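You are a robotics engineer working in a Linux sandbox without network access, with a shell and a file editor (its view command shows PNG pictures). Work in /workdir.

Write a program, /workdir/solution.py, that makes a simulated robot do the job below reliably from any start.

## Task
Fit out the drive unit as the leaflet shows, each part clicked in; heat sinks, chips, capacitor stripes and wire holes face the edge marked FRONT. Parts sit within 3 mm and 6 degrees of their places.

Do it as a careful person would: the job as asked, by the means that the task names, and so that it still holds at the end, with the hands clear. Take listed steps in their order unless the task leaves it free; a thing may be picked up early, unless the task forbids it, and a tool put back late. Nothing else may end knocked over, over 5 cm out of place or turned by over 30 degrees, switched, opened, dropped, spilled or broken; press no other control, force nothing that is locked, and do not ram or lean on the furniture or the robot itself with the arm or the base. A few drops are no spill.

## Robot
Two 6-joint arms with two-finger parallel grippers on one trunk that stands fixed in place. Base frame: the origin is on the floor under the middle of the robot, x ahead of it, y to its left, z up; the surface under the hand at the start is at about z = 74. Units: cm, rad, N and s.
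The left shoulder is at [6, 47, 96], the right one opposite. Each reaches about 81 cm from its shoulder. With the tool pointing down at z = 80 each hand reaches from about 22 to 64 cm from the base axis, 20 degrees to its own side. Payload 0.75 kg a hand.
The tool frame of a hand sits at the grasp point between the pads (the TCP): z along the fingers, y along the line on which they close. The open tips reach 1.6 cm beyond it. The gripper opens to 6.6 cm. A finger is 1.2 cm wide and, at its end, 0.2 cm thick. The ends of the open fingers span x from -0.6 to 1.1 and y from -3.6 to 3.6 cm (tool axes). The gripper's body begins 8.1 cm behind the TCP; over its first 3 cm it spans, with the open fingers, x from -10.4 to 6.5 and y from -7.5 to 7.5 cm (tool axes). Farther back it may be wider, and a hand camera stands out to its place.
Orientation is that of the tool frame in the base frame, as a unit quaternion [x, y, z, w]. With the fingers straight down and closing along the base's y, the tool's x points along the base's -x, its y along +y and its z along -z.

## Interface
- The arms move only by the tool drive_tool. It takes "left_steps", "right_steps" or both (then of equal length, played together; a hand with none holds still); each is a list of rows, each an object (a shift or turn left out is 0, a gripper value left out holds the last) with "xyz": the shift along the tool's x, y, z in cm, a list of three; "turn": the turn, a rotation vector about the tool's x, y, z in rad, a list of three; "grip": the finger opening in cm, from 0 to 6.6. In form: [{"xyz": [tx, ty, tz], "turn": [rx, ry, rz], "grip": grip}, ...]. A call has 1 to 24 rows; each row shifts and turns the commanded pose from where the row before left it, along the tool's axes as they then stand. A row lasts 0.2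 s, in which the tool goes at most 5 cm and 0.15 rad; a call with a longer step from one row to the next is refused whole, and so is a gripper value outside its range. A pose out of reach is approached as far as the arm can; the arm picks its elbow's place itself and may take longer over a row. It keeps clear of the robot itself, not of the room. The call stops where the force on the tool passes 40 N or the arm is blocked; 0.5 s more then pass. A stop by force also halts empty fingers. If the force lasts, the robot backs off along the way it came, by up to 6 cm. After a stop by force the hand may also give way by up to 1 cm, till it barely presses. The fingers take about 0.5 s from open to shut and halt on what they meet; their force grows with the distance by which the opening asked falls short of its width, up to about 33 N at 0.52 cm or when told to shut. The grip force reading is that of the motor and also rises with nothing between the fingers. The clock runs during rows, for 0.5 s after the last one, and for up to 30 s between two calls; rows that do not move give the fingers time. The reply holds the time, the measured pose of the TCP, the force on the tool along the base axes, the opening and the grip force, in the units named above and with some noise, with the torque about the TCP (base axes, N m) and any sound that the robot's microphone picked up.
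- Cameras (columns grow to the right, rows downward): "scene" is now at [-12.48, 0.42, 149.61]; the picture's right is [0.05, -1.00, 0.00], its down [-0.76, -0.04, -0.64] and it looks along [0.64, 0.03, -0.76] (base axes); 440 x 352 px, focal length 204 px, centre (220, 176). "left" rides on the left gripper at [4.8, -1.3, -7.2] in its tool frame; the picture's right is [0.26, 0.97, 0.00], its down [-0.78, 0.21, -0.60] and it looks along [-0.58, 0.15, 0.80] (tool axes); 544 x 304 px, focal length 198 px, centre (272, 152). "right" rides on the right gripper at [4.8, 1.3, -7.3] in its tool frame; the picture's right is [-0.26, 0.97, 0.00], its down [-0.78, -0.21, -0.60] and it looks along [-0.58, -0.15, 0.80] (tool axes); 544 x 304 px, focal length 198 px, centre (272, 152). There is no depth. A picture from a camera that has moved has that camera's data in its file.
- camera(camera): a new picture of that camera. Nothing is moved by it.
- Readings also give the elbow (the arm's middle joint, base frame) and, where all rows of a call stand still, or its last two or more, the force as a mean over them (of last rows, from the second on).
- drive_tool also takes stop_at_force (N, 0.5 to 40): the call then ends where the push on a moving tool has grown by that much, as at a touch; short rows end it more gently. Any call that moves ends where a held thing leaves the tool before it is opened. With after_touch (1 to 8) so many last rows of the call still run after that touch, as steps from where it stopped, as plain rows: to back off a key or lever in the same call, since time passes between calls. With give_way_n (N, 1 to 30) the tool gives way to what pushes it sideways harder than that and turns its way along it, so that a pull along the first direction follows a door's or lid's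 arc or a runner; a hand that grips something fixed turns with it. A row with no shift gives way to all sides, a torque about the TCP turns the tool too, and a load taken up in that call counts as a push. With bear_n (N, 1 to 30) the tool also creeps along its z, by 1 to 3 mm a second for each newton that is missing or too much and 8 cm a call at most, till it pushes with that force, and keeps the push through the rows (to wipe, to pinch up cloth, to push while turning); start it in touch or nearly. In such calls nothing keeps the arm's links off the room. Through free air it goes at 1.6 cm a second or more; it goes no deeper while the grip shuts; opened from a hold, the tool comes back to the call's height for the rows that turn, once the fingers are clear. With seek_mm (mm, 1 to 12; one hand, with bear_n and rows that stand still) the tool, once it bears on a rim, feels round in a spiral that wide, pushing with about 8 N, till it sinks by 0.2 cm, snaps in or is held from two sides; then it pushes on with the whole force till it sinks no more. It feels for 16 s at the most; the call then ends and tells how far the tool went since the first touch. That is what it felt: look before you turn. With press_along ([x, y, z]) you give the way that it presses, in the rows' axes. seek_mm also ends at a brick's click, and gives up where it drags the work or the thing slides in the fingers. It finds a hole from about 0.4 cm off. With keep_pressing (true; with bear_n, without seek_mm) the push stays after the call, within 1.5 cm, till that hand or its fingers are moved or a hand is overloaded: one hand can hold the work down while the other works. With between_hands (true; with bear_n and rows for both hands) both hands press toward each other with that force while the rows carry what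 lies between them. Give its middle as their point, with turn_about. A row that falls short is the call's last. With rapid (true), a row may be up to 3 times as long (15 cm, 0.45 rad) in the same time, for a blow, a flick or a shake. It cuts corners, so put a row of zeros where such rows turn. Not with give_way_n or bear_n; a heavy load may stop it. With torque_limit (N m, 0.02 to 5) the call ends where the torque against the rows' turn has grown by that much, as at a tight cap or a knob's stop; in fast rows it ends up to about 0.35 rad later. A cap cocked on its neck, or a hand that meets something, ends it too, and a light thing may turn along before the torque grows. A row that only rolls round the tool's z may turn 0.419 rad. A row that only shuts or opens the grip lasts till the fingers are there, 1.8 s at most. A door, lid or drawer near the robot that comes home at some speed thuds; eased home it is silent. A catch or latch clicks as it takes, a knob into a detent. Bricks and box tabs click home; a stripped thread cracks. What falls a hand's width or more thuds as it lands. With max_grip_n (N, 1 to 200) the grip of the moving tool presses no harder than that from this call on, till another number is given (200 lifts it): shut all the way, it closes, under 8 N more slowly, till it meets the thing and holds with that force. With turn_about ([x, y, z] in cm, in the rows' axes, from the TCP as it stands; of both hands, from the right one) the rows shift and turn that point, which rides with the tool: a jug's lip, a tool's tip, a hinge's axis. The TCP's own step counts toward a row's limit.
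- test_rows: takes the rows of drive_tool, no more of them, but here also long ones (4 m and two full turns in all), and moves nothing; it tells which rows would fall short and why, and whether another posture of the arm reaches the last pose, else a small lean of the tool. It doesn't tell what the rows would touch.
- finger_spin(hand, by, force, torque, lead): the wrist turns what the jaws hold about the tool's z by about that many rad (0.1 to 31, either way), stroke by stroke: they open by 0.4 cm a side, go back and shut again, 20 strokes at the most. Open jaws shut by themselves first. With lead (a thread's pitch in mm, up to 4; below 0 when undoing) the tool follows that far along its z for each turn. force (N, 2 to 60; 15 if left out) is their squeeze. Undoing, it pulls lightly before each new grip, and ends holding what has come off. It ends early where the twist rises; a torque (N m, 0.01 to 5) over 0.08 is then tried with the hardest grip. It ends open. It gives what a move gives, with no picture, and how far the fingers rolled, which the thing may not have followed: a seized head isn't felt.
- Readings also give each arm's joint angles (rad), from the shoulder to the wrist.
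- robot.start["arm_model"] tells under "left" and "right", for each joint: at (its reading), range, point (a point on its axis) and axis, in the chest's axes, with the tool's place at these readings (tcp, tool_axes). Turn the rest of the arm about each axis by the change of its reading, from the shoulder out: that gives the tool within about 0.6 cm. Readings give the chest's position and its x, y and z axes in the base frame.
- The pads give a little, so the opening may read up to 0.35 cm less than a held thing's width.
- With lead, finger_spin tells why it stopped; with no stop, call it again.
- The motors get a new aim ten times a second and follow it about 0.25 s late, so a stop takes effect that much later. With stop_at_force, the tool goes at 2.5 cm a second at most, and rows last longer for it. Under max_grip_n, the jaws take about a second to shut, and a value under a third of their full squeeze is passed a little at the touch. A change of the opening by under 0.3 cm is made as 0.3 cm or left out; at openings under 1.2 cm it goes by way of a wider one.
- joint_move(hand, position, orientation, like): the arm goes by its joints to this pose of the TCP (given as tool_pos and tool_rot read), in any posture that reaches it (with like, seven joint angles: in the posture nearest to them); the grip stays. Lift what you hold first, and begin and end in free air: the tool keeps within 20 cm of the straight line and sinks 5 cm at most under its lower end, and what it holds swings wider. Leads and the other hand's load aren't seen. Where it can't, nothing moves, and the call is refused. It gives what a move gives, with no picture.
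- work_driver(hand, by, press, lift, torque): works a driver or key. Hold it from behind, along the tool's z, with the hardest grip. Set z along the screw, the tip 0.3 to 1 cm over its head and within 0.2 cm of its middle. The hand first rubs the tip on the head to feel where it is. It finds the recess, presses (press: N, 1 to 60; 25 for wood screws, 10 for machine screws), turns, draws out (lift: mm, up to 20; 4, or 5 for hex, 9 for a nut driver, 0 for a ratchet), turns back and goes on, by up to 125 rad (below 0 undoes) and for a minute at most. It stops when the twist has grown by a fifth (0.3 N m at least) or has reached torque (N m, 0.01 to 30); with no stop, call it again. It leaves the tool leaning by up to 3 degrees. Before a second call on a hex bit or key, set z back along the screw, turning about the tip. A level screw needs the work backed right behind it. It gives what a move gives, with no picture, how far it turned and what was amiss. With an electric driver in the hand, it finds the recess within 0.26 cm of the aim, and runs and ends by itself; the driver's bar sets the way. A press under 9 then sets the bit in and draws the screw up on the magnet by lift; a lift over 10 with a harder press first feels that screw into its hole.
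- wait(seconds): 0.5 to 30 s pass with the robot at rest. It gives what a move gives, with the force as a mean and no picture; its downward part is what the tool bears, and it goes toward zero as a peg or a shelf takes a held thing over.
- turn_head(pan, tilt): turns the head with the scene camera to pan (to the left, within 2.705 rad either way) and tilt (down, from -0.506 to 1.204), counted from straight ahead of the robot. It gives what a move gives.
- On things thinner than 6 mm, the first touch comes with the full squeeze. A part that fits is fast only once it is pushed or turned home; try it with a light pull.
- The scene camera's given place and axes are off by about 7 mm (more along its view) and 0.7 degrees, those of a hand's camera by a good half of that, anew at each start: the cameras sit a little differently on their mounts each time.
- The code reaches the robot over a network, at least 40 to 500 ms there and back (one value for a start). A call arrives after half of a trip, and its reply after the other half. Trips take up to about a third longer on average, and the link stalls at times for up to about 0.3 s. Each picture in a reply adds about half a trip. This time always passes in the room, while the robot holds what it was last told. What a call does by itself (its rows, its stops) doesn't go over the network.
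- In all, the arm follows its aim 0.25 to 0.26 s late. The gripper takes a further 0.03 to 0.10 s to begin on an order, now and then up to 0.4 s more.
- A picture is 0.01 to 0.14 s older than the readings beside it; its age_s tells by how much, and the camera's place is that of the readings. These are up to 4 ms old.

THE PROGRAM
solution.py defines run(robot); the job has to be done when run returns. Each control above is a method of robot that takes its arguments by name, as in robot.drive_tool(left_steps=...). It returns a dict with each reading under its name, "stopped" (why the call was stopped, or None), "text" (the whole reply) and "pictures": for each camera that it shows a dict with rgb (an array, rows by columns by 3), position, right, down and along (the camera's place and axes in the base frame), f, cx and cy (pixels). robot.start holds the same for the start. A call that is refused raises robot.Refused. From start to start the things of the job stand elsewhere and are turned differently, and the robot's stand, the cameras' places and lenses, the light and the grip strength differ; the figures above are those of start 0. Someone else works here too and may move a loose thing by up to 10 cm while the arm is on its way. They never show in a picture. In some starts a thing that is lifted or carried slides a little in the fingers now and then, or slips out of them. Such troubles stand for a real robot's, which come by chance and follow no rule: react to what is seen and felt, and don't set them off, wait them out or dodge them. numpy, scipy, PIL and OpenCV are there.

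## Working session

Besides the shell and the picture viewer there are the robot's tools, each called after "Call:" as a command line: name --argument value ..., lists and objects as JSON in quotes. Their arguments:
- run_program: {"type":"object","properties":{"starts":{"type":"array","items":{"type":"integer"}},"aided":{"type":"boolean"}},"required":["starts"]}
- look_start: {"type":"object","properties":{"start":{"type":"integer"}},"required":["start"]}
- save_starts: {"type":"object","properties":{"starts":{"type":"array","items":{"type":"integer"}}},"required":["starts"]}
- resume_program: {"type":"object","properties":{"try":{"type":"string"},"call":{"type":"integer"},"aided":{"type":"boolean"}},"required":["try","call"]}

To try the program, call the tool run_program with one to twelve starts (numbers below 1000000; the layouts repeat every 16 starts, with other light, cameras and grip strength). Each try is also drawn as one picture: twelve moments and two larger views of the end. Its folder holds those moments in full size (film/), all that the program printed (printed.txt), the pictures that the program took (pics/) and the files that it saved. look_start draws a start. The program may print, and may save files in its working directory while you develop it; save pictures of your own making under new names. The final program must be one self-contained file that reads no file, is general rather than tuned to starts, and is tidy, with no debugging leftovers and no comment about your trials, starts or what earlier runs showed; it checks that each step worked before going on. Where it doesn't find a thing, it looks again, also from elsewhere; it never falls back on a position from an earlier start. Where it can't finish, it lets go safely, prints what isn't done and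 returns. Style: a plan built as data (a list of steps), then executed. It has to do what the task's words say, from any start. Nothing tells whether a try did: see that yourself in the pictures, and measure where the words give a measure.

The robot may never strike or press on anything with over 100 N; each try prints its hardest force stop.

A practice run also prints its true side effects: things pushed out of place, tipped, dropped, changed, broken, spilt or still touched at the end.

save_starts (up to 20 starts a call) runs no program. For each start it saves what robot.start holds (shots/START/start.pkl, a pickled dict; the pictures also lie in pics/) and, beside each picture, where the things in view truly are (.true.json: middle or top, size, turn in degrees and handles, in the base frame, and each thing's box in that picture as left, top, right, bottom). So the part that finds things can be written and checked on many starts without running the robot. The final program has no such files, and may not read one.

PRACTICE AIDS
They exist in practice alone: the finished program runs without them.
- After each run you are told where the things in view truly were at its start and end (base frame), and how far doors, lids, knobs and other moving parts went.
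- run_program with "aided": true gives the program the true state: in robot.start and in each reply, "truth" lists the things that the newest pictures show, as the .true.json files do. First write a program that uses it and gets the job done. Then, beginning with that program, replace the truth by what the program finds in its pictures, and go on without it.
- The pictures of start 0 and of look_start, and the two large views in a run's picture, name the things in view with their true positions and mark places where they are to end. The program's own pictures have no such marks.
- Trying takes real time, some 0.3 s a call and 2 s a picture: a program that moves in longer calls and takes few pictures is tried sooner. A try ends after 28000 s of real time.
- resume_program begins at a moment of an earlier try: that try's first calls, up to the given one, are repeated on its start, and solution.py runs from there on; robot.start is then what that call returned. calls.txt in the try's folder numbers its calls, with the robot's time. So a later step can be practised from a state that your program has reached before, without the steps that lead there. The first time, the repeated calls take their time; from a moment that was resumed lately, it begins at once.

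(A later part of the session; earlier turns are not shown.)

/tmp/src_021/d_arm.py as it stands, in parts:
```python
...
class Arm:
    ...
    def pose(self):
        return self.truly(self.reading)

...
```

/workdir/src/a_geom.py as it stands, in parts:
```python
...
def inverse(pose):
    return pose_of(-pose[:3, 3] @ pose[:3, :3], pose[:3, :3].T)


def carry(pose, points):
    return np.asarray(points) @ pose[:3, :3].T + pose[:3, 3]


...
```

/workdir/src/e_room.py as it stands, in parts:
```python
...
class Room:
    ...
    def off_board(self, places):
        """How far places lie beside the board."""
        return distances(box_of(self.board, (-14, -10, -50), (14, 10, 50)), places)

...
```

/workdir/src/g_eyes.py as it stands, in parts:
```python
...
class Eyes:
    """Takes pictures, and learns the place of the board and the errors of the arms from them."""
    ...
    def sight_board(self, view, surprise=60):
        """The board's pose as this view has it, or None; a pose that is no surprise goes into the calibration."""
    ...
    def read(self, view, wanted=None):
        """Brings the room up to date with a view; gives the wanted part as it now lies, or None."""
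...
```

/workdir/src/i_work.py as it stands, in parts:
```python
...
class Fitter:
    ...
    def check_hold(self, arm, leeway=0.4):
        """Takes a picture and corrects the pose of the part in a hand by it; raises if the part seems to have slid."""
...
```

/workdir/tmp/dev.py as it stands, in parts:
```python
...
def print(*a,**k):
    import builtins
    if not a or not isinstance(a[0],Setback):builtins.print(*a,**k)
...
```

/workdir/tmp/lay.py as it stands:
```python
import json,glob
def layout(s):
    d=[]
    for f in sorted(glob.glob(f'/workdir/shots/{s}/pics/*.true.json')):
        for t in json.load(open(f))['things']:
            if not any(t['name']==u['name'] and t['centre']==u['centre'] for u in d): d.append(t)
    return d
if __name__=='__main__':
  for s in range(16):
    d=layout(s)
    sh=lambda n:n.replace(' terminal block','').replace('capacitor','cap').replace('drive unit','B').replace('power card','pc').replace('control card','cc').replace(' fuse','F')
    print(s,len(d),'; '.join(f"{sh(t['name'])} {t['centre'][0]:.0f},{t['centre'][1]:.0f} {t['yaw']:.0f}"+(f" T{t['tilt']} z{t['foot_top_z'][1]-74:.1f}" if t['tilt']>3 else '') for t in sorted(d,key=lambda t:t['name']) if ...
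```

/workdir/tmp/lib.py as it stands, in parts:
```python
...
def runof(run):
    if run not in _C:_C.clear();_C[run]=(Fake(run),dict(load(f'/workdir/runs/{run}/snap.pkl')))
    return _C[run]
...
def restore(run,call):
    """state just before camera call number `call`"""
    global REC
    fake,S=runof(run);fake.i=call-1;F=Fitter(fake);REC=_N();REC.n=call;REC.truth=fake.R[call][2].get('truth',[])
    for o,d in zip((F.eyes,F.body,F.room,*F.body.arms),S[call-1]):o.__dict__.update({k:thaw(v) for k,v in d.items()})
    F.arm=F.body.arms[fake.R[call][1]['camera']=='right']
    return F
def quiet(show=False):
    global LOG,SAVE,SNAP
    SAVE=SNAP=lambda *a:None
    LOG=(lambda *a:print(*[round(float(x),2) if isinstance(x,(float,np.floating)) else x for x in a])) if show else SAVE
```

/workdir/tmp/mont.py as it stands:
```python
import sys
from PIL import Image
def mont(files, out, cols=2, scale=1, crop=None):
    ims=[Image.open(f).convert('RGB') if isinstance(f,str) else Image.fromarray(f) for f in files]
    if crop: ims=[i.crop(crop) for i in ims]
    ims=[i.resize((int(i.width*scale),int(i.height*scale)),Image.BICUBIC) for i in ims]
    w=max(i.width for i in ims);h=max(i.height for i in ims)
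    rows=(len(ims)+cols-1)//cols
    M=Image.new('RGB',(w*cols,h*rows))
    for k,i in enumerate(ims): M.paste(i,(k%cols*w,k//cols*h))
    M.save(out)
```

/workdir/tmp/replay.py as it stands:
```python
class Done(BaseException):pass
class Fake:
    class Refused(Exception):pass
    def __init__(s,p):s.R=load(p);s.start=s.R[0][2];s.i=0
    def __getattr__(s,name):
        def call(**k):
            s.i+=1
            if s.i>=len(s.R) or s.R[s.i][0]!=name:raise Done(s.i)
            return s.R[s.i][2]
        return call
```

```bash
cd /workdir && cat src/h_plan.py src/f_body.py
```

```text
# ---------------------------------------------------------------- choosing grips and routes

# Tool poses in a part's frame, the widths that the fingers meet and what speaks against each grip.
Grips = namedtuple('Grips', 'poses widths costs')
SET_DOWN, HAND_OVER = 2.5, 3.0


def some(grips, which):
    return Grips(*(field[which] for field in grips))


def alone(grip):
    return Grips(*(np.array([field]) for field in grip))


def pinches_of(kind):
    """Where a part can be pinched: the line on which the fingers close, the point, the width and a cost."""
    (x, y, z), middle = kind.shape.high - kind.shape.low, kind.shape.middle
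    if kind.sort == 'card':
        return [(Y, (0, middle[1], 3.9), y, 0), (X, (0, 0, 4.0), x, 2.5), (X, (0, 0, 2.8), x, 2.7), (Z, (0, 0, z / 2), z, 3)] + [
            (Y, (side * 1.6, middle[1], height), y, cost) for side in (-1, 1) for height, cost in ((3.9, 0.8), (2.8, 1.9))]
    if kind.sort == 'relay':
        return [(X, (0, 0, 2.5), x, 0), (Y, (0, 0, 2.5), y, 0.1), (X, (0, 0, 1.4), x, 0.5), (Y, (0, 0, 1.4), y, 0.5)]
    if kind.sort == 'capacitor':
        return [(rot_z(a * DEG) @ X, (0, 0, 2.6), x, 0) for a in range(0, 180, 30)] + [(X, (0, 0, 1.1), x, 1), (Z, middle, z, 1)]
    if kind.sort == 'choke':
        return [(rot_z(a * DEG) @ X, (0, 0, 1.75), 2.7, 0.5 * (a % 90 > 0)) for a in range(0, 180, 45)] + [(Z, middle, z, 2)]
    if kind.sort == 'fuse':
        return [(Y, (0, 0, 2.45), y, 0), (X, (0, 0, 2.25), x, 0.3), (X, (0, 0, 1.6), x, 1.2), (X, (0, 0, 2.85), x, 1.2),
                (Z, (0.8, 0, z / 2), z, 3.5), (Z, (-0.8, 0, z / 2), z, 3.5)]
    return [(Y, (0, 0, 1.8), y, 0), (X, (0, 0, 1.8), x, 0.1), (Z, middle, z, 1)]


@lru_cache(None)
def grips_of(name):
    kind, grips = KINDS[name], []
    for line, point, width, cost in pinches_of(kind):
        for angle, flip in itertools.product(np.arange(0, 360, 7.5) * DEG, (1, -1)):
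            along = rot_of(line * angle) @ (X if line[2] else -Z)
            rot = np.c_[np.cross(flip * line, along), flip * line, along]
            for depth in (0.5, 0.2, -0.05) if kind.sort == 'fuse' else (0.5, -0.05) if cost > 2 else (0.5,):
                grips.append((pose_of(point + depth * along - rot @ TIP, rot), width, cost + 4.5 * (0.5 - depth) ** 2))
    return Grips(*map(np.array, zip(*grips)))


def backed_off(poses, by=BACK_OFF):
    """Tool poses drawn back halfway between along the fingers and straight up."""
    way = Z - poses[..., :3, 2]
    return poses_of(poses[..., :3, 3] + by * way / (norm(way, axis=-1, keepdims=True) + 1e-9), poses[..., :3, :3])


def opening(widths, spare):
    return np.minimum(widths + spare, OPEN)


def squeeze(room, least, enough, most):
    """A cost that grows up to most as the room shrinks from enough to least, and is endless below that."""
    return np.where(room < least, np.inf, most * ((enough - room) / (enough - least)).clip(0) ** 2)


def inverses(poses):
    rots = np.swapaxes(poses[..., :3, :3], -1, -2)
    return poses_of(-(rots @ poses[..., :3, 3:])[..., 0], rots)


def finger_gaps(poses, widths, others):
    """How far fingers at these poses and widths stay from those of a hand at the origin, as both open and shut."""
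    gaps = []
    for spare in (0, 1.2):
        x, y, z, _ = placed(poses, hand_balls(1, widths + spare, TIPS)).T
        back, out = 1.6 - z, np.abs(y) - others / 2
        sides = [-back, x - 0.735 - 0.22 * back, -0.215 - 0.333 * back - x, out - 0.75 - 0.403 * back, -out]
        gaps.append(np.max(sides, 0).min(0, initial=np.inf))
    return np.minimum(*gaps)


def sharing_costs(side, givers, takers):
    """What speaks against two hands holding a part at once, for each pair of grips."""
    costs = np.full((len(givers.poses), len(takers.poses)), np.inf, 'f')
    bodies = placed(takers.poses, hand_balls(-side, 0, BODY))
    for row, pose, width in zip(costs, givers.poses, givers.widths):
        room = gap_between(bodies, placed(pose, hand_balls(side, 0, BODY)))
        able = np.flatnonzero((room > 1) & (takers.poses[:, :3, 2] @ pose[:3, 2] < 0.45))
        relative, widths = inverse(pose) @ takers.poses[able], takers.widths[able]
        tips = np.minimum(finger_gaps(relative, widths, width), finger_gaps(inverses(relative), width, widths))
        row[able] = squeeze(room[able], 1, 4, 1) + squeeze(tips, 0.3, 0.9, 3)
    return costs


class Planner:
    """Finds the cheapest way for a part into its socket: directly, by setting it down or by handing it over."""

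    def __init__(self, body, step, whim=0.0):
        self.body, self.room, self.kind = body, body.room, KINDS[step.part]
        grips = grips_of(step.part)
        self.grips = grips._replace(costs=grips.costs + whim * body.chance.random(len(grips.costs)))
        self.seats = self.room.board @ seat_of(step) @ twins_of(self.kind)
        self.boxes, self.tables, self.trim = self.room.boxes(), {}, 0.0

    @cached_property
    def rests(self):
        """Poses in which the part can be set down on a free spot."""
        grid = np.array([(x, y, TABLE + 1, 0) for x in range(29, 56, 2) for y in range(-40, 41, 2)])
        grid = grid[clearance([box for box in self.boxes if box is not BENCH], grid[:, None], 5) > 4.2, :3]
        spots = np.unique(cdist([(32, 0), (46, 0), (32, 14), (32, -14), (36, 30)], grid[:, :2]).argmin(1))
        shape, sort = self.kind.shape, self.kind.sort
        faces = [FACES[2], FACES[4]] if sort in ('card', 'fuse') else FACES[:1] if sort == 'capacitor' else [FACES[0], FACES[2], FACES[3]]
        rots = [rot_z(yaw * DEG) @ face for face in faces for yaw in range(0, 360, 30)]
        return np.array([pose_of((*spot[:2], TABLE - ((shape.quads - shape.middle) @ rot[2]).min()) - rot @ shape.middle, rot)
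                         for spot in grid[spots] for rot in rots])

    def stances(self, arm, grips, places, boxes, lean, which=np.s_[:], trim=0.0):
        """What speaks against each grip (columns) on the part in each place (rows); trim cuts the gripper's margin."""
        poses = (places[:, None] @ grips.poses).reshape(-1, 4, 4)
        costs = np.full(len(poses), np.inf)
        able = np.flatnonzero(poses[:, 2, 2] < -0.2)
        able = able[slack(arm.joints_for(poses[able])) > 0]
        poses, widths = poses[able], grips.widths[able % len(grips.widths)]
        way = np.array([poses, backed_off(poses, 2), backed_off(poses), pose_of(LIFT * Z) @ poses])
        joints = arm.joints_for(way)
        hands = placed(way, hand_balls(arm.side, opening(widths, 0.7), which))
        hands[:, :, BODY, 3] -= trim
        low = hands[0, :, :, 2] - hands[0, :, :, 3] - TABLE
        things = [box for box in boxes if box is not BENCH]
        costs[able] = (lean * np.arccos(-poses[:, 2, 2].clip(-1)) ** 2 + 0.4 * poses[:, 2, :3] @ arm.mount[:3, 2] + 0.4
                       + squeeze(slack(joints).min(0), -0.03, 0.2, 1) + squeeze(-np.ptp(joints, axis=0).max(-1), -1, -0.4, 1)
                       + squeeze(low.min(1), 0.05, 0.3, 0.5) + squeeze(low[:, BODY].min(1), 0, 2, 0.7)
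                       + squeeze(clearance(things, hands, 0.7).min(0), -0.35, 0.7, 5)
                       + squeeze(clearance(boxes, link_balls(arm, joints[0]), 1.5), 0, 1.5, 1))
        return costs.reshape(len(places), -1)

    def options(self, arm, grips, changes):
        """Per grip the costs of finishing by way of each seat, each rest and each grip of the other hand."""
        sights = (grips.poses @ arm.mount)[:, :3, 3] - self.kind.shape.middle
        foot_hidden = squeeze(norm(sights[:, :2], axis=1) / norm(sights, axis=1), 0, 0.45, 2)
        tables = [(self.stances(arm, grips, self.seats, self.boxes, 2.5) + foot_hidden).T]
        if changes:
            again = np.min([(self.resting(hand, self.grips) + self.finishing(hand, changes - 1)).min(1) for hand in self.body.arms], 0)
            tables.append(SET_DOWN + self.resting(arm, grips).T + again + 10 * (self.kind.sort == 'card'))
            later = self.finishing(self.body.other(arm), changes - 1)
            best = np.argsort(later)[:min(np.isfinite(later).sum(), 160)]
            tables.append(np.full((len(grips.poses), len(later)), np.inf))
            tables[2][:, best] = HAND_OVER + later[best] + sharing_costs(-arm.side, some(self.grips, best), grips).T
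        return [table + grips.costs[:, None] for table in tables]

    def resting(self, arm, grips):
        if grips is not self.grips or arm not in self.tables:
            costs = self.stances(arm, grips, self.rests, self.boxes, 1.0, np.s_[:17])
            return self.tables.setdefault(arm, costs) if grips is self.grips else costs
        return self.tables[arm]

    def finishing(self, arm, changes):
        if (arm, changes) not in self.tables:
            self.tables[arm, changes] = np.hstack(self.options(arm, self.grips, changes)).min(1)
        return self.tables[arm, changes]

    def picking(self, part, arm, poses, grips):
        return self.stances(arm, grips, poses, self.room.boxes(part), 1.0, trim=self.trim)

    def pick_cost(self, part, arm, pose, grip):
        return self.picking(part, arm, pose[None], alone(grip))[0, 0]

    def best_pick(self, parts, skews=(0,)):
        """The part to take, the arm, by how much the shutting fingers have to turn the part, and the grip."""
        picks = []
        for part, arm in itertools.product(parts, self.body.arms):
            costs = self.picking(part, arm, np.array([part.turned(skew) for skew in skews]), self.grips)
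            picks += [(part, arm, skew, row + 2 * (skew != 0) + 10 * abs(skew)) for skew, row in zip(skews, costs)]
        if len(skews) == 1 and min(costs.min() for *_, costs in picks) > 3.5:
            return self.best_pick(parts, np.arange(-36, 37, 9) * DEG)
        for changes, enough in enumerate((4, 9, 14, np.inf)):
            totals = np.array([costs + self.finishing(arm, changes) for _, arm, _, costs in picks])
            if totals.min() < enough:
                break
        if np.isinf(totals.min()):
            if self.trim > 1:
                for part in parts:
                    part.hopeless = True
                raise Setback(f'no grip leads from the {parts[0].name} to its socket')
            self.trim += 0.7
            return self.best_pick(parts, skews)
        which, grip = np.unravel_index(totals.argmin(), totals.shape)
        LOG(' plan', changes, totals.min(), 'pick', picks[which][3][grip], 'skew', picks[which][2] / DEG, picks[which][1].name, gname(self.grips, grip))  #D
        return *picks[which][:3], some(self.grips, grip)

    def best_move(self, arm, presses):
        """What to do with the part in a hand: 'seat' or 'rest' with its pose there, or 'pass' with that and a grip."""
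        grip = Grips(inverse(arm.hold), arm.gap + 0.1, 0)
        for changes, enough in enumerate((3.5, 8.5, 13.5, np.inf)):
            costs = np.hstack(self.options(arm, alone(grip), changes))[0]
            costs[:len(self.seats)] += 0.8 * presses ** 2
            for i in np.argsort(costs)[:12]:
                if costs[i] >= enough:
                    break
                LOG(' move', changes, costs[i], i)  #D
                if i < len(self.seats):
                    return 'seat', inverse(self.room.board) @ self.seats[i]
                i -= len(self.seats)
                if i < len(self.rests):
                    return 'rest', self.rests[i]
                taken = some(self.grips, i - len(self.rests))
                pose = self.meeting(arm, grip, taken)
                if pose is not None:
                    return 'pass', pose, taken
        return 'rest', self.any_rest(arm)

    def any_rest(self, arm):
        """A pose in which the held part touches the mat at a free spot, with the fingers pointing down."""
        spot = min(self.rests[:, :3, 3], key=lambda spot: abs(norm(spot[:2] - arm.shoulder[:2]) - 42))
        pose = pose_of(spot, DOWN @ arm.hold[:3, :3])
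        return shifted(pose, (TABLE - carry(pose, self.kind.shape.quads)[..., 2].min()) * Z)

    def meeting(self, giver, given, taken):
        """A pose of the part in which both hands reach their grips, or None."""
        chance, taker, count = self.body.chance, self.body.other(giver), 9000
        poses = poses_of(chance.uniform((26, -24, 81), (50, 24, 96), (count, 3)), Rotation.from_quat(chance.normal(size=(count, 4))).as_matrix())
        for spread in (1, 0.4, 0):
            costs = np.zeros(len(poses))
            for arm, grip, back in ((giver, given, 0), (taker, taken, 0), (giver, given, BACK_OFF), (taker, taken, BACK_OFF)):
                hands = poses @ grip.poses @ pose_of(-back * Z)
                joints = arm.joints_for(hands)
                able = slack(joints) > 0.05
                poses, hands, joints = poses[able], hands[able], joints[able]
                balls = np.concatenate([placed(hands, hand_balls(arm.side, 3, np.s_[:17])), link_balls(arm, joints)], 1)
                costs = (costs[able] + squeeze(slack(joints), 0, 0.4, 1) + 0.03 * (joints[:, [3, 5]] ** 2).sum(1)
                         + squeeze(clearance(self.boxes + [CLUTTER], balls, 4), 2, 4, 0.5))
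            middles = poses[:, :3, :3] @ self.kind.shape.middle + poses[:, :3, 3]
            costs += (0.05 * (middles[:, 2] - TABLE) + 0.06 * (30 - middles[:, 0]).clip(0)
                      + 0.2 * (4 - self.room.off_board(middles)).clip(0, 6)
                      + squeeze(clearance(self.boxes + [CLUTTER], placed(poses, part_balls(self.kind.shape))), 2, 3, 0.5))
            if not np.isfinite(costs).any():
                return None
            best = poses[np.argsort(costs)[:10]]
            nudges = chance.normal(0, spread, (80, 1, 6)) * (np.arange(80) > 0)[:, None, None]
            poses = (best @ poses_of(3 * nudges[..., :3], Rotation.from_rotvec(0.2 * nudges[:, 0, 3:]).as_matrix()[:, None])).reshape(-1, 4, 4)
        LOG(' meeting', costs.min(), best[0][:3, 3])  #D
        return best[0]


# ---------------------------------------------------------------- moving

BACK_OFF, LIFT = 5.5, 6.0


class Setback(Exception):
    """Something did not go as meant; the step is taken up again from what is seen then."""


def eased(length):
    """Fractions of a way that is this many full rows long, starting and ending gently."""
    for count in itertools.count(1):
        speeds = np.minimum(np.minimum(np.arange(1, count + 1), np.arange(count, 0, -1)) / 3, 1)
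        if speeds.sum() >= length:
            return np.cumsum(speeds) / speeds.sum()


class Body:
    """The two arms and their moves."""

    def __init__(self, robot, room):
        self.robot, self.room = robot, room
        self.arms = [Arm(name, robot.start) for name in ('left', 'right')]
        self.chance, self.clicks, self.pops = np.random.default_rng(0), 0, []

    def other(self, arm):
        return self.arms[arm is self.arms[0]]

    def note(self, reply):
        for arm in self.arms:
            arm.note(reply)
            if reply['stopped']:
                arm.aim, arm.strain = arm.reading, np.zeros(6)
        self.clicks += 'snap' in reply['text']
        if re.search(r'\bpop\b', reply['text']):
            self.pops.append(min((arm.pose[:3, 3] for arm in self.arms), key=self.room.off_board))
        return reply

    def play(self, arm, rows, **options):
        try:
            return self.note(self.robot.drive_tool(**{f'{arm.name}_steps': rows}, **options))
        except self.robot.Refused as refusal:
            raise Setback(str(refusal)) from None

    def drive(self, arm, aims, grip=None):
        """Plays commanded poses, one to a row."""
        for first in range(0, len(aims), 24):
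            poses = [arm.aim, *aims[first:first + 24]]
            steps = [step_between(a, b).tolist() for a, b in zip(poses, poses[1:])]
            rows = [dict(xyz=step[:3], turn=step[3:]) for step in steps]
            if grip is not None and first == 0:
                rows[0]['grip'] = float(grip)
            reply = self.play(arm, rows)
            if reply['stopped']:
                raise Setback(reply['stopped'])
            if 'out of reach' in reply['text']:
                # A stop makes the commanded pose known again.
                arm.aim = arm.reading
                self.play(arm, [dict(xyz=[0, 0, -0.25])] * 4 + [dict(xyz=[0, 0, 0.25])] * 4, stop_at_force=0.5)
                raise Setback(f'the {arm.name} arm fell short')
            arm.aim = poses[-1]
            for change in np.diff(arm.angles(np.array(poses)), axis=0):
                arm.strain = np.clip(arm.strain + change, -PLAY, PLAY)
        return reply

    def grip(self, arm, gap, rows=1):
        return self.drive(arm, [arm.aim] * rows, gap)

    def line(self, start, end, speed):
        step = step_between(start, end)
        return [stepped(start, step * t) for t in eased(max(norm(step[:3]) / speed, norm(step[3:]) / 0.1))]

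    def swing(self, arm, way):
        """Commanded poses along a way through joint angles."""
        aims = []
        for a, b in zip(way, way[1:]):
            samples = arm.counted(np.linspace(a, b, 9))
            length = 8 * max(max(d / 4.6, r / 0.142) for d, r in map(apart, samples, samples[1:]))
            aims += list(arm.counted(a + eased(length)[:, None] * (b - a)))
        return aims

    def room_for(self, arm, joints, gap, boxes):
        """For each set of joint angles the gaps to the known things, to what may lie about and to the other arm."""
        other, balls = self.other(arm), arm_balls(arm, joints, gap)
        others = arm_balls(other, other.joints, other.gap)
        return np.stack([clearance(boxes, balls), clearance([CLUTTER], balls), gap_between(balls, others)], -1)

    def way_to(self, arm, start, goal, gap):
        """Joint angles to pass through so that the arm stays clear."""
        boxes = self.room.boxes()
        ends = np.minimum(self.room_for(arm, np.array([start, goal]), gap, boxes), 2.8)

        def shortfall(way):
            joints = np.vstack([np.linspace(a, b, 2 + int(np.abs(b - a) @ (30, 30, 20, 10, 10, 5))) for a, b in zip(way, way[1:])])
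            places = arm.links(joints)[2][:, :3, 3]
            wanted = np.minimum(ends + 0.25 * cdist(places, places[[0, -1]])[..., None] - 0.3, 2.8).min(1)
            return (wanted - self.room_for(arm, joints, gap, boxes)).max()

        def raised(joints, by, fold):
            return np.clip(joints + (0, -by - fold, 1.6 * fold, 0, by - 0.6 * fold, 0), LOWEST, HIGHEST)

        ways = [[start, goal]]
        for by, fold in ((0.1, 0), (0.1, 0.2), (0.22, 0), (0.22, 0.35), (0.35, 0.6)):
            a, b = raised(start, by, fold), raised(goal, by, fold)
            ways += [[start, b, goal], [start, a, goal], [start, a, b, goal]]
        for _ in range(25):
            a, b = (raised(j + self.chance.normal(0, 0.2, 6), *self.chance.uniform(0, 0.4, 2)) for j in (start, goal))
            ways.append([start, a, b, goal])
        tried = []
        for way in ways:
            tried.append(shortfall(way))
            if tried[-1] <= 0:
                break
        if min(tried) > 1.5:
            raise Setback(f'no clear way for the {arm.name} arm')
        return ways[np.argmin(tried)]

    def travel(self, arm, pose, grip=None):
        """Goes through free air to a pose, roughly."""
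        start, goal = arm.angles(arm.aim) + arm.errors[:6], arm.joints_for(pose)
        if slack(goal) < -0.1:
            raise Setback(f'out of reach for the {arm.name} arm')
        way = self.way_to(arm, start, goal, arm.gap if grip is None else grip)
        self.drive(arm, self.swing(arm, way), grip)

    def glide(self, arm, pose, speed=1.5, grip=None):
        """Goes straight to a pose, commanding each soft joint as far ahead as it will trail."""
        poses = [arm.reading] + self.line(arm.reading, arm.counted(arm.joints_for(pose)), speed)
        joints = arm.angles(np.array(poses))
        lead, strain, aims = arm.lead, arm.strain, []
        for before, after in zip(joints, joints[1:]):
            change = after - before
            strain = np.clip(strain + np.where(np.abs(change) > 0.001, 12 * change, 0), -PLAY, PLAY)
            aims += [before + lead + strain] * (not aims) + [after + lead + strain]
        return self.drive(arm, list(arm.links(np.array(aims))[2]), grip)

    def nudge(self, arm, change):
        """Turns joints a little, taking up their play first."""
        strain = np.clip(arm.strain + 8 * change, -PLAY, PLAY)
        return self.turn(arm, change + (strain - arm.strain) * (1, 0.75, 0, 1, 1, 1))

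    def turn(self, arm, change, rows=1):
        joints = arm.angles(arm.aim) + np.linspace(0, change, rows + 1)[1:]
        return self.drive(arm, list(arm.links(joints)[2]))

    def relax(self, arm, lead):
        """Stops pushing, given the lead that the arm had in free air."""
        self.turn(arm, arm.angles(arm.reading) + lead - arm.angles(arm.aim), 3)
        arm.strain = np.zeros(6)

    def settle(self, arm, pose, point=TIP, within=(0.1, 0.1, 0.12), moves=8):
        """Brings a point of the hand to where it would be at a pose, or as low as it gets without pushing."""
        lead, free = arm.lead, max(arm.push, 2.5)
        for move in range(moves):
            miss = carry(pose, point) - carry(arm.pose, point)
            off = miss / within / max(1, 0.4 * move)
            LOG('  settle', miss, dstep(arm.pose, pose)[3:])  #D
            if norm(miss / (0.4, 0.4, 0.9)) > 1 or apart(arm.pose, pose)[1] > 2 * DEG:
                self.glide(arm, pose, 1.0)
            elif norm(off[:2]) > 1 or abs(off[2]) > 1:
                self.nudge(arm, arm.change_for(point, miss if abs(off[2]) > 1 else miss[:2]))
            else:
                break
            above = (carry(arm.pose, point) - carry(pose, point))[2]
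            if arm.push > free + 4.5:
                LOG('  touch', arm.push, above)  #D
                self.relax(arm, lead)
                pose = shifted(pose, np.clip(above + 0.08, 0.08, 0.8) * Z)
        if norm((carry(pose, point) - carry(arm.pose, point)) / np.add(within, (0.5, 0.5, 0.9))) > 1:
            raise Setback(f'the {arm.name} hand does not get to its place')

    def press(self, arm, foot, goal, rim, force, beyond=1.0):
        """Steers a point of the hand down past a rim to a place and pushes until it clicks, up to a force and a depth."""
        sink, push = arm.change_for(foot, -Z), -arm.slopes(foot)[2] / STIFFNESS
        lead, spring, clicks = arm.lead, sink[1] / push[1], self.clicks
        load, share, pauses, owed = 0.0, 0.8, 5, -0.5 * arm.strain * (0, 0, 1, 0, 0, 0)
        for _ in range(32):
            miss = goal - carry(arm.pose, foot)
            steering = load < 4 and -miss[2] > rim - 0.35
            step = 0.22 if steering else 0.3 if load < 5 else 0.45
            if steering and pauses and -miss[2] < rim + 0.45 and norm(miss[:2]) > 0.14:
                step, pauses = 0.04, pauses - 1
            aside = arm.change_for(foot, 0.75 * miss[:2] * steering)
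            play = np.clip(arm.strain + 8 * aside, -PLAY, PLAY) - arm.strain
            ahead = step * (share * sink + (1 - share) * spring * push * (load > 1))
            change = aside + play * (1, 0, 0, 0, 0, 0) + owed + ahead
            change[1] = step * sink[1]
            self.turn(arm, change, 2)
            felt, sunk = arm.push - 2, goal[2] - miss[2] - carry(arm.pose, foot)[2]
            gained = max(0.0, min(load + (step - sunk) * spring, felt)) - load
            load, share = load + gained, np.clip(sunk / step, 0.15, 0.9) if step > 0.1 else 0.7
            owed = gained * push + (sunk * sink - ahead) * (not steering)
            LOG('  press', carry(arm.pose, foot) - goal, 'load', load, felt, step)  #D
            if self.clicks > clicks or load > force or felt > force + 6 or miss[2] + sunk > beyond:
                break
        self.relax(arm, lead)

    def lift(self, arm):
        """Raises a hand, first with a light pull; tells whether what it holds came along."""
        start, lead = arm.pose, arm.lead
        pull, rest = partial(self.glide, arm, shifted(start, 1.3 * Z)), partial(self.relax, arm, lead)
        for move in (pull, pull, rest) * 2:
            move()
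            if arm.pose[2, 3] > start[2, 3] + 0.55:
                self.glide(arm, shifted(start, LIFT * Z))
                return True
        return False

    def viewpoint(self, arm, place, distance=10.0, unlike=()):
        """A clear pose from which the arm's camera sees a place, not along the given lines of sight; or None."""
        away = place - arm.shoulder
        tilts, spins = (a.ravel() * DEG for a in np.meshgrid(np.arange(-15, 76, 15), np.arange(0, 360, 20)))
        rots = rot_z(np.arctan2(away[1], away[0])) @ turns(1, -tilts) @ turns(2, spins) @ DOWN
        poses = poses_of(place - rots @ (0.9 - 0.08 * distance, 0, distance), rots)
        joints = arm.joints_for(poses)
        costs = 3 * tilts ** 2 + 0.4 * np.abs(joints - arm.joints).max(1)
        sights = place - (poses @ arm.mount)[:, :3, 3]
        for sight in unlike:
            costs += 25 * (sights @ sight / norm(sights, axis=1) / norm(sight) - 0.8).clip(0)
        boxes = self.room.boxes()
        for i in np.argsort(costs):
            if slack(joints[i]) > 0 and self.room_for(arm, joints[i], arm.gap, boxes).min() > 2.4:
                return poses[i]
        return None

    def park(self, arm, grip=None):
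        pose = pose_of((33, 46 * arm.side, 97), DOWN)
        if apart(arm.pose, pose)[0] > 5:
            self.travel(arm, pose, grip)
```

```bash
cd /workdir && cat src/g_eyes.py
```

```text
# ---------------------------------------------------------------- looking

# How far a hand's true pose strays from its calibrated one.
STRAY = np.diag(np.repeat((0.06, 0.25 * DEG), 3) ** 2)


class Eyes:
    """Takes pictures, and learns the place of the board and the errors of the arms from them."""

    def __init__(self, body):
        self.body, self.robot, self.room = body, body.robot, body.room
        self.state = np.zeros(33)
        self.doubt = np.diag(np.r_[ARM_SPREADS, ARM_SPREADS, 0, 0, 0] ** 2)
        self.scene, self.hints, self.lost = None, [], []

    def view(self, arm, offer=False):
        """A picture by a hand's camera; the other arm counts as in the way unless it offers a part."""
        SNAP(self)  #D
        view = View(self.robot.camera(camera=arm.name)['pictures'][arm.name])
        view.arm, view.reading = arm, arm.reading
        return self.set_up(view, offer)

    def set_up(self, view, offer=False):
        arm = view.arm
        view.pose = arm.truly(view.reading) @ arm.mount
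        view.free = 1 - grow(arm.fingers(view), 2)
        return view if offer else view.without(self.outline(view, self.body.other(arm)))

    def outline(self, view, arm):
        """The pixels that an arm covers in a view from elsewhere."""
        camera = inverse(view.pose)
        faces, _ = view.draw(carry(camera @ arm.pose, hand_shape(arm.gap, 11, arm.part, arm.hold).quads))
        mask = grow(np.float32(faces > 0), 3)
        for *middle, radius in placed(camera, np.vstack([placed(arm.pose, hand_balls(arm.side, 0, BODY)), link_balls(arm, arm.joints)])):
            if middle[2] > radius:
                cv2.circle(mask, view.pixels(np.array(middle)).astype(int).tolist(), int(view.f * radius / middle[2]), 1, -1)
        return mask

    def adopt(self, state):
        self.state = state
        self.body.arms[0].errors, self.body.arms[1].errors = state[:15], state[15:30]
        self.room.board = pose_of((*state[30:32], TABLE), rot_z(state[32]))

    def put_board(self, pose):
        self.adopt(np.r_[self.state[:30], pose[:2, 3], np.arctan2(pose[1, 0], pose[0, 0])])
        self.doubt[30:] = self.doubt[:, 30:] = 0
        self.doubt[30:, 30:] = np.diag((2, 2, 0.04)) ** 2

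    def board_from(self, view, state):
        errors = state[:15] if view.arm.side > 0 else state[15:30]
        return inverse(view.arm.truly(view.reading, errors) @ view.arm.mount) @ pose_of((*state[30:32], TABLE), rot_z(state[32]))

    def linearised(self, view, state):
        pose = self.board_from(view, state)
        slopes = np.array([step_between(pose, self.board_from(view, state + d)) for d in 1e-4 * np.eye(33)]).T / 1e-4
        lever = adjoint(inverse(view.arm.mount @ pose))
        return pose, slopes, slopes @ self.doubt @ slopes.T + lever @ STRAY @ lever.T

    def without_cards(self, view, board):
        """A view of the board at a pose without the fitted cards, which lean a little in their slots."""
        quads = [quads_of(box) for step in self.room.filled if KINDS[step.part].sort == 'card'
                 for box in boxes_of(KINDS[step.part], board @ seat_of(step))]
        return view.without(grow(view.draw(np.vstack(quads))[1], 2) > 0) if quads else view

    def sight_board(self, view, surprise=60):
        """The board's pose as this view has it, or None; a pose that is no surprise goes into the calibration."""
        shape, arm, clear = board_shape(self.room.filled), view.arm, view
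        if arm.part:
            clear = view.without(view.draw(carry(inverse(arm.mount) @ arm.hold, arm.part.shape.quads))[0] > 0)
        self.doubt[30:, 30:] += np.diag((0.02, 0.02, 0.001)) ** 2
        expected, slopes, doubt = self.linearised(view, self.state)
        prior, starts = np.linalg.inv(doubt), [expected]
        if np.trace(doubt[:3, :3]) > 0.2:
            shifts = itertools.product((-4, -2, 0, 2, 4) if self.doubt[30, 30] > 2 else (0,), repeat=2)
            slid = [slide(clear, shape, expected @ pose_of((x, y, 0)), 4, 45, (-0.06, 0, 0.06)) for x, y in shifts]
            starts += [pose for _, pose in sorted(slid, key=lambda each: -each[0])[:4]]
        fits = (Fit(self.without_cards(clear, start), shape, start, (4, 4, 2, 2, 1, 1), prior, expected) for start in starts)
        fit = max(fits, key=Fit.evidence)
        miss = step_between(expected, fit.pose)
        LOG('  board', fit.match, miss @ prior @ miss, dstep(expected, fit.pose)); view.fit = fit  #D
        if fit.match < 0.45 or miss @ prior @ miss > surprise:
            return None
        if miss @ prior @ miss > 60:
            return view.pose @ fit.pose
        state = self.state
        for _ in range(2):
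            expected, slopes, doubt = self.linearised(view, state)
            miss = step_between(expected, fit.pose) + slopes @ (state - self.state)
            state = self.state + self.doubt @ slopes.T @ np.linalg.solve(doubt, miss)
        noise = np.linalg.inv(fit.info + 1e-3 * np.eye(6))
        self.doubt -= self.doubt @ slopes.T @ np.linalg.solve(doubt + noise, slopes @ self.doubt)
        self.adopt(state)
        view.pose = view.arm.truly(view.reading) @ view.arm.mount
        return view.pose @ fit.pose

    def overview(self):
        """The scene camera's picture, with the arms out of the way."""
        for arm in self.body.arms:
            self.body.park(arm)
        view = View(self.robot.camera(camera='scene')['pictures']['scene'])
        view.pose = view.pose if self.scene is None else self.scene
        for arm in self.body.arms:
            view = view.without(self.outline(view, arm))
        return Scan(view, self.room)

    def find_board(self):
        """The board's pose as the scene camera has it; the head turns if it is not in sight."""
        for pan, tilt in ((0, 0.9), (0.35, 0.95), (-0.35, 0.95), (0, 0.9)):
            scan = self.overview()
            pose = scan.slab(board_shape(self.room.filled), ('pcb', 'leaf'), PCB, 1, self.room.board)
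            if pose is not None:
                self.put_board(pose)
                return scan, pose
            self.body.note(self.robot.turn_head(pan=pan, tilt=tilt))
            self.scene = None
        raise Setback('the drive unit is not in sight')

    def keep_board(self, view):
        """The board's pose in a view that ought to show it well; it is sought anew if it has been moved."""
        pose = self.sight_board(view)
        if pose is None:
            self.put_board(self.room.board)
            pose = self.sight_board(view, 200)
        if pose is None:
            self.body.glide(view.arm, shifted(view.arm.pose, 4 * Z))
            self.find_board()
            raise Setback('the drive unit is not where it was')
        return pose

    def calibrate(self, arm):
        """Looks at the board from several sides; tells whether it was seen."""
        away = self.room.board[:3, 3] - arm.shoulder
        heading, reach = rot_z(np.arctan2(away[1], away[0])), min(norm(away[:2]), 56)
        views = [self.view(arm)]
        for spin, tilt, short, height in ((0, 10, 0, 92), (70, 0, 3, 86), (-70, 15, 2, 87)):
            rot = heading @ rot_y(-tilt * DEG) @ rot_z(spin * DEG) @ DOWN
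            for back in range(short, 30, 3):
                pose = pose_of(arm.shoulder * (1, 1, 0) + heading @ (reach - back, 0, height), rot)
                if self.body.room_for(arm, arm.joints_for(pose), OPEN, self.room.boxes()).min() > 2.9:
                    break
            self.body.travel(arm, pose, OPEN)
            views.append(self.view(arm))
        arm.find_mount(views)
        seen = [self.sight_board(self.set_up(view)) is not None for view in views[1:]]
        self.body.park(arm)
        return sum(seen) > 1

    def get_bearings(self):
        """Finds board, leaflet and tray, and calibrates the arms and the scene camera on the board."""
        for arm in self.body.arms:
            scan, board = self.find_board()
            self.room.leaflet = scan.leaflet()
            if not self.calibrate(arm):
                raise Setback(f'the {arm.name} camera does not make out the drive unit')
        camera = scan.view.pose[:3, 3]
        a, b = (carry(pose, PCB * Z) - camera for pose in (board, self.room.board))
        self.scene = scan.view.pose = pose_of(camera, rot_of(np.cross(a, b) / norm(a) / norm(b)) @ scan.view.pose[:3, :3])
        self.room.leaflet, self.room.tray = scan.leaflet(), scan.slab(TRAY, ('black',), 1.3, 2)

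    def sight_tray(self, view):
        fit = Fit(view, TRAY, inverse(view.pose) @ self.room.tray, (4, 4, 2, 2), belief(np.eye(3), (0.5, 0.5, 0.3), 0.012))
        LOG('  tray', fit.match, dstep(self.room.tray, view.pose @ fit.pose))  #D
        if fit.match > 0.55:
            self.room.tray = level(view.pose @ fit.pose)

    def read(self, view, wanted=None):
        """Brings the room up to date with a view; gives the wanted part as it now lies, or None."""
        room = self.room
        for shape, pose, sight in ((board_shape(room.filled), room.board, self.sight_board), (TRAY, room.tray, self.sight_tray)):
            if pose is not None and ((view.draw(carry(inverse(view.pose) @ pose, shape.quads))[0] > 0) * view.free).mean() > 0.07:
                sight(view)
        scan = Scan(view, room)
        if wanted:
            too_many = self.listed() - self.needed()
            room.parts = [part for part in room.parts if part is not wanted and (
                part.name not in too_many or norm(part.middle - wanted.middle) > 6.5)]
            self.follow_neighbours(scan, wanted.middle)
            scan.expect()
            pixel = view.pixels(carry(inverse(view.pose), wanted.middle))
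            old = wanted  #D
            wanted = scan.recognise({rival.name for rival in wanted.rivals}, pixel, wanted)
            LOG('  wanted', wanted and (wanted.name, round(wanted.match, 2), round(float(wanted.gain), 1), dstep(old.pose, wanted.pose), len(wanted.rivals)))  #D
            if wanted:
                room.add(wanted)
        scan.expect()
        LOG('  gone', [part.name for part in room.parts if part is not wanted and scan.lacks(part)])  #D
        room.parts = [part for part in room.parts if part is wanted or not scan.lacks(part)]
        if room.tray is not None:
            self.read_slots(scan, room.tray)
        for blob in scan.blobs():
            self.explain(scan, blob)
        SAVE('read', overlay(view, room.shape(), inverse(view.pose)))  #D
        return wanted

    def follow_neighbours(self, scan, place):
        """Corrects the places of the parts round a place."""
        for part in [part for part in self.room.parts if norm(part.middle - place) < 6.5]:
            self.room.parts.remove(part)
            scan.expect()
            seen = scan.follow(part)
            if seen.score and seen.match > 0.7 and norm(seen.middle - part.middle) < 1.5:
                for rival, shift in itertools.product(part.rivals, [(seen.middle - part.middle) * (1, 1, 0)]):
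                    rival.pose = shifted(rival.pose, shift)
            self.room.parts.append(part)

    def read_slots(self, scan, tray):
        """Lists the cards that stand in the tray, which also tell which way round it lies."""
        for quarter, (name, x, y) in itertools.product(range(4), SLOTS):
            turned = tray @ pose_of(rot=rot_z(quarter * np.pi / 2))
            card = self.room.lying(name, turned @ pose_of((x, y, SLOT_FLOOR)))
            near = norm(card.middle - scan.view.pose[:3, 3]) < 24
            if name in self.missing() and near and not self.known(card.middle) and len(scan.shown(card)[0]) > 500:
                card = scan.refine(card, reach=14)
                LOG('  slot', name, quarter, card.middle, card.match, card.gain)  #D
                if card.score and card.match > 0.75:
                    card.rivals, card.looks, self.room.tray = [card], 1, turned
                    self.room.add(card)

    def explain(self, scan, blob):
        """Lists the part that a spot shows, or keeps the spot for a nearer look."""
        sight, missing = blob.place - scan.view.pose[:3, 3], self.missing()
        on_board = self.room.off_board(blob.place) < 0
        names = [name for name in blob.names if name in missing or not on_board]
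        if not names or self.known(blob.place) or norm(sight) > 45:
            return
        if blob.whole and norm(sight) < 24 and sight[2] < -0.65 * norm(sight):
            part = scan.recognise(names, blob.pixel)
            LOG('  blob', blob.place, part and (part.name, part.middle, 'up', part.pose[2, :3], round(part.match, 2), round(float(part.gain), 1), len(part.rivals)))  #D
            if part and (self.known(part.middle) or part.name not in missing and self.near_alike(part)):
                return
            if part and (part.match > 0.7 + 0.05 * on_board and part.gain > 1.4 or part.name in missing and not on_board):
                self.room.add(part)
                scan.expect()
                return
        self.hints.append((norm(sight) + 10 * on_board, blob))

    def known(self, place):
        """Whether a known part, loose or fitted, lies at a place."""
        room = self.room
        things = [(part.shape, part.pose) for part in room.parts]
        things += [(KINDS[step.part].shape, room.board @ seat_of(step)) for step in room.filled]
        return any(distances(box_of(pose, shape.low, shape.high), place) < 0.4 for shape, pose in things)

    def near_alike(self, part):
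        return any(other.kind.paint == part.kind.paint and norm(other.middle - part.middle) < 4 for other in self.room.parts)

    def needed(self):
        return Counter(step.part for step in PLAN if step not in self.room.filled)

    def listed(self):
        return Counter(part.name for part in self.room.parts + [arm.part for arm in self.body.arms] if part and not part.hopeless)

    def missing(self):
        return self.needed() - self.listed()

    def look_at(self, place, unlike=()):
        """A near view of a place by a free hand, or None."""
        body = self.body
        for distance, arm in itertools.product((10, 15, 20), sorted(body.arms, key=lambda arm: -arm.side * place[1])):
            if norm(body.other(arm).pose[:3, 3] - place) < 30:
                body.park(body.other(arm))
            pose = body.viewpoint(arm, place, distance, unlike)
            if pose is not None:
                body.travel(arm, pose, OPEN)
                return self.view(arm)
        return None

    def places(self, names, thorough):
        """Where to look for parts of these names, the likeliest places first."""
        def hinted(within, most):
            for _ in range(most):
                hints = [hint for hint in self.hints if hint[0] < within and not self.known(hint[1].place)
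                         and set(hint[1].names) & set(self.missing()) & names]
                if hints:
                    place = min(hints, key=lambda hint: hint[0])[1].place
                    self.hints = [hint for hint in self.hints if norm(hint[1].place - place) > 3]
                    yield place

        yield from self.lost
        yield from hinted(34, 3)
        blobs = sorted(self.overview().blobs(afar=True), key=lambda blob: (not names & set(blob.names), -blob.place[1]))
        yield from (blob.place for blob in blobs if self.room.off_board(blob.place) > 0 and abs(blob.place[1]) < 57)
        yield from hinted(45 if thorough else 24, 8)
        yield from (np.array([x, 44 * side, TABLE + 1.5]) for side in (1, -1) for x in (34, 48))
        yield from hinted(45 if thorough else 24, 4)
        if thorough:
            over = carry(self.room.board, list(itertools.product((-9, 0, 9), (-5, 5), [PCB + 1])))
            for place in itertools.chain(over, ((x, y, TABLE + 1.5) for y in range(48, -49, -16) for x in (24, 40, 56, 72))):
                yield np.array(place)
                yield from hinted(34, 2)

    def search(self, name=None):
        """Looks round for all parts that are still to be fitted, or everywhere for one of a name."""
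        def found():
            return any(part.name == name and not part.hopeless for part in self.room.parts) if name else not self.missing()

        if name and not found():
            # The part may have been taken for another of its colour.
            self.room.parts = [part for part in self.room.parts if part.name == name or part.kind.paint != KINDS[name].paint]
        looks = []
        for place in self.places({name} if name else set(KINDS), bool(name)) if self.lost or not found() else ():
            sights = [sight for spot, sight in looks if norm(spot - place) < 3]
            if len(sights) < 2 and not self.known(place):
                LOG(' look at', place, len(sights))  #D
                view = self.look_at(place, sights)
                if view:
                    looks.append((place, place - view.pose[:3, 3]))
                    self.read(view)
            if found():
                break
        self.lost = []
        for part in [part for part in self.room.parts if part.name == name and not found()]:
            self.make_sure(part)

    def find_popped(self, place):
        """Lists as loose again the fitted part near a place that has come out of its socket."""
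        room, filled, worst, rest, popped = self.room, self.room.filled, 0.35, self.room.filled, []
        for step in filled:
            seated = Part(step.part, room.board @ seat_of(step), belief(np.eye(3), 0.5, 0.15))
            view = norm((seated.middle - place)[:2]) < 10 and self.look_at(seated.middle)
            if view and self.sight_board(view) is not None:
                room.filled = tuple(other for other in filled if other != step)
                scan = Scan(view, room)
                scan.expect()
                part = scan.refine(seated, reach=24)
                off = norm(part.middle - seated.middle) if part.score else 0.45
                LOG('  popped?', step, off, part.match, dstep(seated.pose, part.pose))  #D
                if off > worst:
                    part.score, part.rivals = 1.0, [part]
                    worst, rest, popped = off, room.filled, [part]
                room.filled = filled
        room.filled, room.parts = rest, room.parts + popped

    def make_sure(self, part):
        """Looks at a part from more sides while it might lie another way than is thought."""
        sights = []
        while part in self.room.parts and (len(part.rivals) > 1 or part.hopeless) and len(sights) < 3:
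            LOG(' make sure', part.name, [round(float(r.score / part.score), 2) for r in part.rivals])  #D
            view = self.look_at(part.middle, sights)
            if not view:
                break
            sights.append(part.middle - view.pose[:3, 3])
            part = self.read(view, part)
```

```bash
cd /workdir && cat tmp/lib.py | head -80; cat tmp/c8.py; cat tmp/sb.sh
```

```text
import os;os.environ["OMP_NUM_THREADS"]=os.environ["OPENBLAS_NUM_THREADS"]="1"
import sys,glob,pickle,time,json,os
sys.path.insert(0,'/workdir/tmp')
for _f in sorted(glob.glob('/workdir/src/[a-z]_*.py')): exec(compile(open(_f).read(),_f,'exec'))
exec(open('/workdir/tmp/dev.py').read())
from mont import mont
from lay import layout
def survey(s):
    d=pickle.load(open(f'/workdir/runs/010_start{s}/survey.pkl','rb'));V=[]
    for x in d['views']:
        v=View.__new__(View);v.__dict__.update(x);v.free=v.free.astype('f');V.append(v)
    return d['board'],d['tray'],V
SUR=(96,98,99,101,102,107,108,109,110,111)
def load(p):
    f=open(p if p.endswith('.pkl') else f'/workdir/runs/{p}/rec.pkl','rb');o=[]
    while True:
        try:o.append(pickle.load(f))
        except (EOFError,pickle.UnpicklingError):return o
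def jac(a,q):
    return np.array([np.r_[(a.links(q+d)[2][:3,3]-a.links(q)[2][:3,3]),vector_of(a.links(q+d)[2][:3,:3]@a.links(q)[2][:3,:3].T)] for d in 1e-5*np.eye(6)]).T/1e-5
def thaw(t):
    if t[0]=='Part':
        d={k:thaw(v) for k,v in t[1].items()};p=Part(d['name'],d['pose'],d['info']);p.__dict__.update(d)
        for r in t[2]:
            q=p
            if r:q=Part(*r[:3]);q.score=r[3]
            p.rivals.append(q)
        return p
    if t[0] in('Box','Step'):return globals()[t[0]](*t[1])
    if t[0] in('list','tuple'):return (list if t[0]=='list' else tuple)(thaw(x) for x in t[1])
    return t[1]
exec(open('/workdir/tmp/replay.py').read())
_C={}
def runof(run):
    if run not in _C:_C.clear();_C[run]=(Fake(run),dict(load(f'/workdir/runs/{run}/snap.pkl')))
    return _C[run]
class _N:n=0;t=0;truth=[]
def restore(run,call):
    """state just before camera call number `call`"""
    global REC
    fake,S=runof(run);fake.i=call-1;F=Fitter(fake);REC=_N();REC.n=call;REC.truth=fake.R[call][2].get('truth',[])
    for o,d in zip((F.eyes,F.body,F.room,*F.body.arms),S[call-1]):o.__dict__.update({k:thaw(v) for k,v in d.items()})
    F.arm=F.body.arms[fake.R[call][1]['camera']=='right']
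    return F
def quiet(show=False):
    global LOG,SAVE,SNAP
    SAVE=SNAP=lambda *a:None
    LOG=(lambda *a:print(*[round(float(x),2) if isinstance(x,(float,np.floating)) else x for x in a])) if show else SAVE
exec(open('/workdir/tmp/lib.py').read())
quiet()
run,name=sys.argv[1],sys.argv[3]
for n in map(int,sys.argv[2].split(',')):
    F=restore(run,n);step=[s for s in PLAN if s.part==name and s not in F.room.filled][0];pl=Planner(F.body,step);g=pl.grips
    for part in [p for p in F.room.parts if p.name==name]:
      print(n,part.middle,part.sunk,part.pose[:3,:3].T.ravel(),[(p.name,p.middle) for p in F.room.parts if norm(p.middle-part.middle)<8 and p is not part])
      for a in F.body.arms:
        for sk in (0,-18,18,-36,36):
            c=pl.picking(part,a,part.turned(sk*DEG)[None],g)[0]
            if not np.isfinite(c).any():continue
            print(' ',a.name,sk,'pickable',np.isfinite(c).sum(),[round(float((c+pl.finishing(a,k)).min()),1) for k in range(4)])
            for ax in range(3):
                m=np.flatnonzero((np.abs(g.poses[:,ax,1])>0.9)&np.isfinite(c));t=(c+pl.finishing(a,2))[m]
                if len(m) and not sk:i=m[t.argmin()];print('     ',gname(g,i),'pick %.1f own %.1f total %.1f'%(c[i],g.costs[i],t.min()))
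    print([(a.name,round(float(pl.finishing(a,0).min()),1)) for a in F.body.arms],F.room.leaflet[0].pose[:3,3])
for r in runs/$1_*; do echo == $r; grep -E "SETBACK|END|HIGHER|<<" $r/log.txt | grep -v -E "snap|<< \['stopped" | sed 's/SETBACK //' | cut -c1-110 | uniq -f2 -c | awk '{$3="";print}' | tr '\n' ';'; echo; done
```

```bash
cd /workdir && cat > tmp/f1.py <<'E'
exec(open('/workdir/tmp/lib.py').read())
quiet()
import random
orig=Eyes.without_cards
def test(run,n):
    out=[]
    for mask in (0,1):
        Eyes.without_cards=orig if mask else (lambda s,v,b:v)
        F=restore(run,n);arm=F.arm
        if not arm.part:return
        try: v=F.check_hold(arm)
        except Setback: return
        if F.room.off_board(arm.pose[:3,3])>0:return
        t=time.process_time()
        F.eyes.sight_board(v)
        foot=carry(inverse(v.fit.pose)@inverse(arm.mount)@arm.hold,np.zeros(3))
        out.append((v.fit.match,foot,time.process_time()-t))
    print(run,n,arm.part.name,len(F.room.filled),'match %.2f -> %.2f'%(out[0][0],out[1][0]),(out[1][1]-out[0][1]).round(2),'%.1f %.1f'%(out[0][2],out[1][2]))
for n in (582,587,590):test('021_start52',n)
for run in ('021_start52','021_start48'):
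    fake,S=runof(run)
    ns=[k+1 for k in S];random.seed(1);
    for n in sorted(random.sample(ns,40)):test(run,n)
E
python3 tmp/f1.py
```

```text
021_start52 582 red fuse 12 match 0.44 -> 0.68 [-0.    0.    0.01] 0.2 0.2
021_start52 587 red fuse 12 match 0.46 -> 0.67 [-0.01 -0.    0.  ] 1.3 0.2
021_start52 590 red fuse 12 match 0.46 -> 0.67 [ 0.  0. -0.] 0.2 0.2
021_start52 101 power card 1 match 0.79 -> 0.81 [-0.06  0.07  0.1 ] 0.2 0.2
021_start52 240 relay 4 match 0.50 -> 0.71 [-0.02 -0.03  0.04] 0.1 0.1
021_start52 245 relay 4 match 0.68 -> 0.69 [ 0.   -0.02  0.01] 0.2 0.2
021_start52 279 relay 5 match 0.68 -> 0.65 [ 0.03 -0.02  0.01] 0.2 0.2
021_start52 353 capacitor 7 match 0.59 -> 0.80 [0.   0.01 0.  ] 0.2 0.2
021_start52 449 choke 10 match 0.54 -> 0.76 [ 0.02  0.03 -0.02] 0.2 0.2
021_start52 525 blue fuse 11 match 0.81 -> 0.81 [-0.03  0.04  0.03] 0.2 0.1
021_start52 590 red fuse 12 match 0.45 -> 0.66 [ 0.  0. -0.] 0.2 0.2
021_start52 654 yellow fuse 13 match 0.42 -> 0.65 [-0.01 -0.    0.04] 1.5 1.6
021_start52 659 yellow fuse 13 match 0.42 -> 0.63 [-0.02 -0.01  0.03] 1.4 1.5
021_start52 726 3-way terminal block 13 match 0.72 -> 0.66 [ 0.02 -0.03  0.01] 0.9 0.1
021_start52 762 5-way terminal block 14 match 0.59 -> 0.61 [ 0.   -0.01  0.01] 0.2 0.2
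021_start52 796 2-way terminal block 15 match 0.60 -> 0.58 [ 0.   -0.    0.02] 0.2 0.2
021_start52 830 4-way terminal block 16 match 0.68 -> 0.67 [-0.01  0.    0.01] 0.2 0.2
021_start48 72 power card 0 match 0.64 -> 0.65 [-0.    0.01 -0.01] 0.1 0.1
021_start48 107 power card 1 match 0.73 -> 0.73 [ 0.  0. -0.] 0.1 0.1
021_start48 291 relay 5 match 0.81 -> 0.81 [ 0.03 -0.02  0.02] 0.2 0.2
021_start48 350 relay 6 match 0.82 -> 0.77 [ 0.06 -0.    0.01] 0.2 0.2
021_start48 383 capacitor 7 match 0.78 -> 0.75 [ 0.01 -0.01  0.  ] 0.2 0.2
021_start48 416 capacitor 8 match 0.81 -> 0.80 [ 0.02  0.03 -0.01] 0.1 0.1
021_start48 485 choke 10 match 0.82 -> 0.82 [-0.    0.01 -0.  ] 0.1 0.1
021_start48 538 blue fuse 11 match 0.75 -> 0.72 [ 0.    0.01 -0.02] 0.2 0.2
021_start48 594 red fuse 12 match 0.79 -> 0.76 [ 0.03  0.04 -0.03] 0.2 0.1
021_start48 696 3-way terminal block 14 match 0.67 -> 0.58 [-0.   -0.    0.03] 0.2 0.1
```

```bash
cd /workdir && time python3 tmp/c8.py 021_start51 631 'red fuse'
```

```text
631 [62.35 20.4  74.43] 0.002725420213280927 [-0.78 -0.62 -0.   -0.    0.    1.   -0.62  0.78 -0.  ] []
  left 0 pickable 35 [inf, 9.9, 9.9, 9.9]
      close[-1.  0.  0.] along[ 0.   -0.97 -0.26] tip[0.  0.  1.6] pick 1.6 own 2.6 total 9.9
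      close[ 0.  0. -1.] along[-0.38 -0.92  0.  ] tip[-0.8  0.   1.6] pick 2.0 own 4.9 total 14.5
  left -18 pickable 49 [inf, 10.9, 10.9, 10.9]
  left 18 pickable 15 [inf, 8.8, 8.8, 8.8]
  left -36 pickable 62 [10.7, 10.7, 10.7, 10.7]
  left 36 pickable 30 [inf, 7.9, 7.9, 7.9]
[('left', 0.3), ('right', 0.2)] [84.62 -0.68 83.07]
real	0m14.263s
user	0m13.608s
sys	0m0.575s
```

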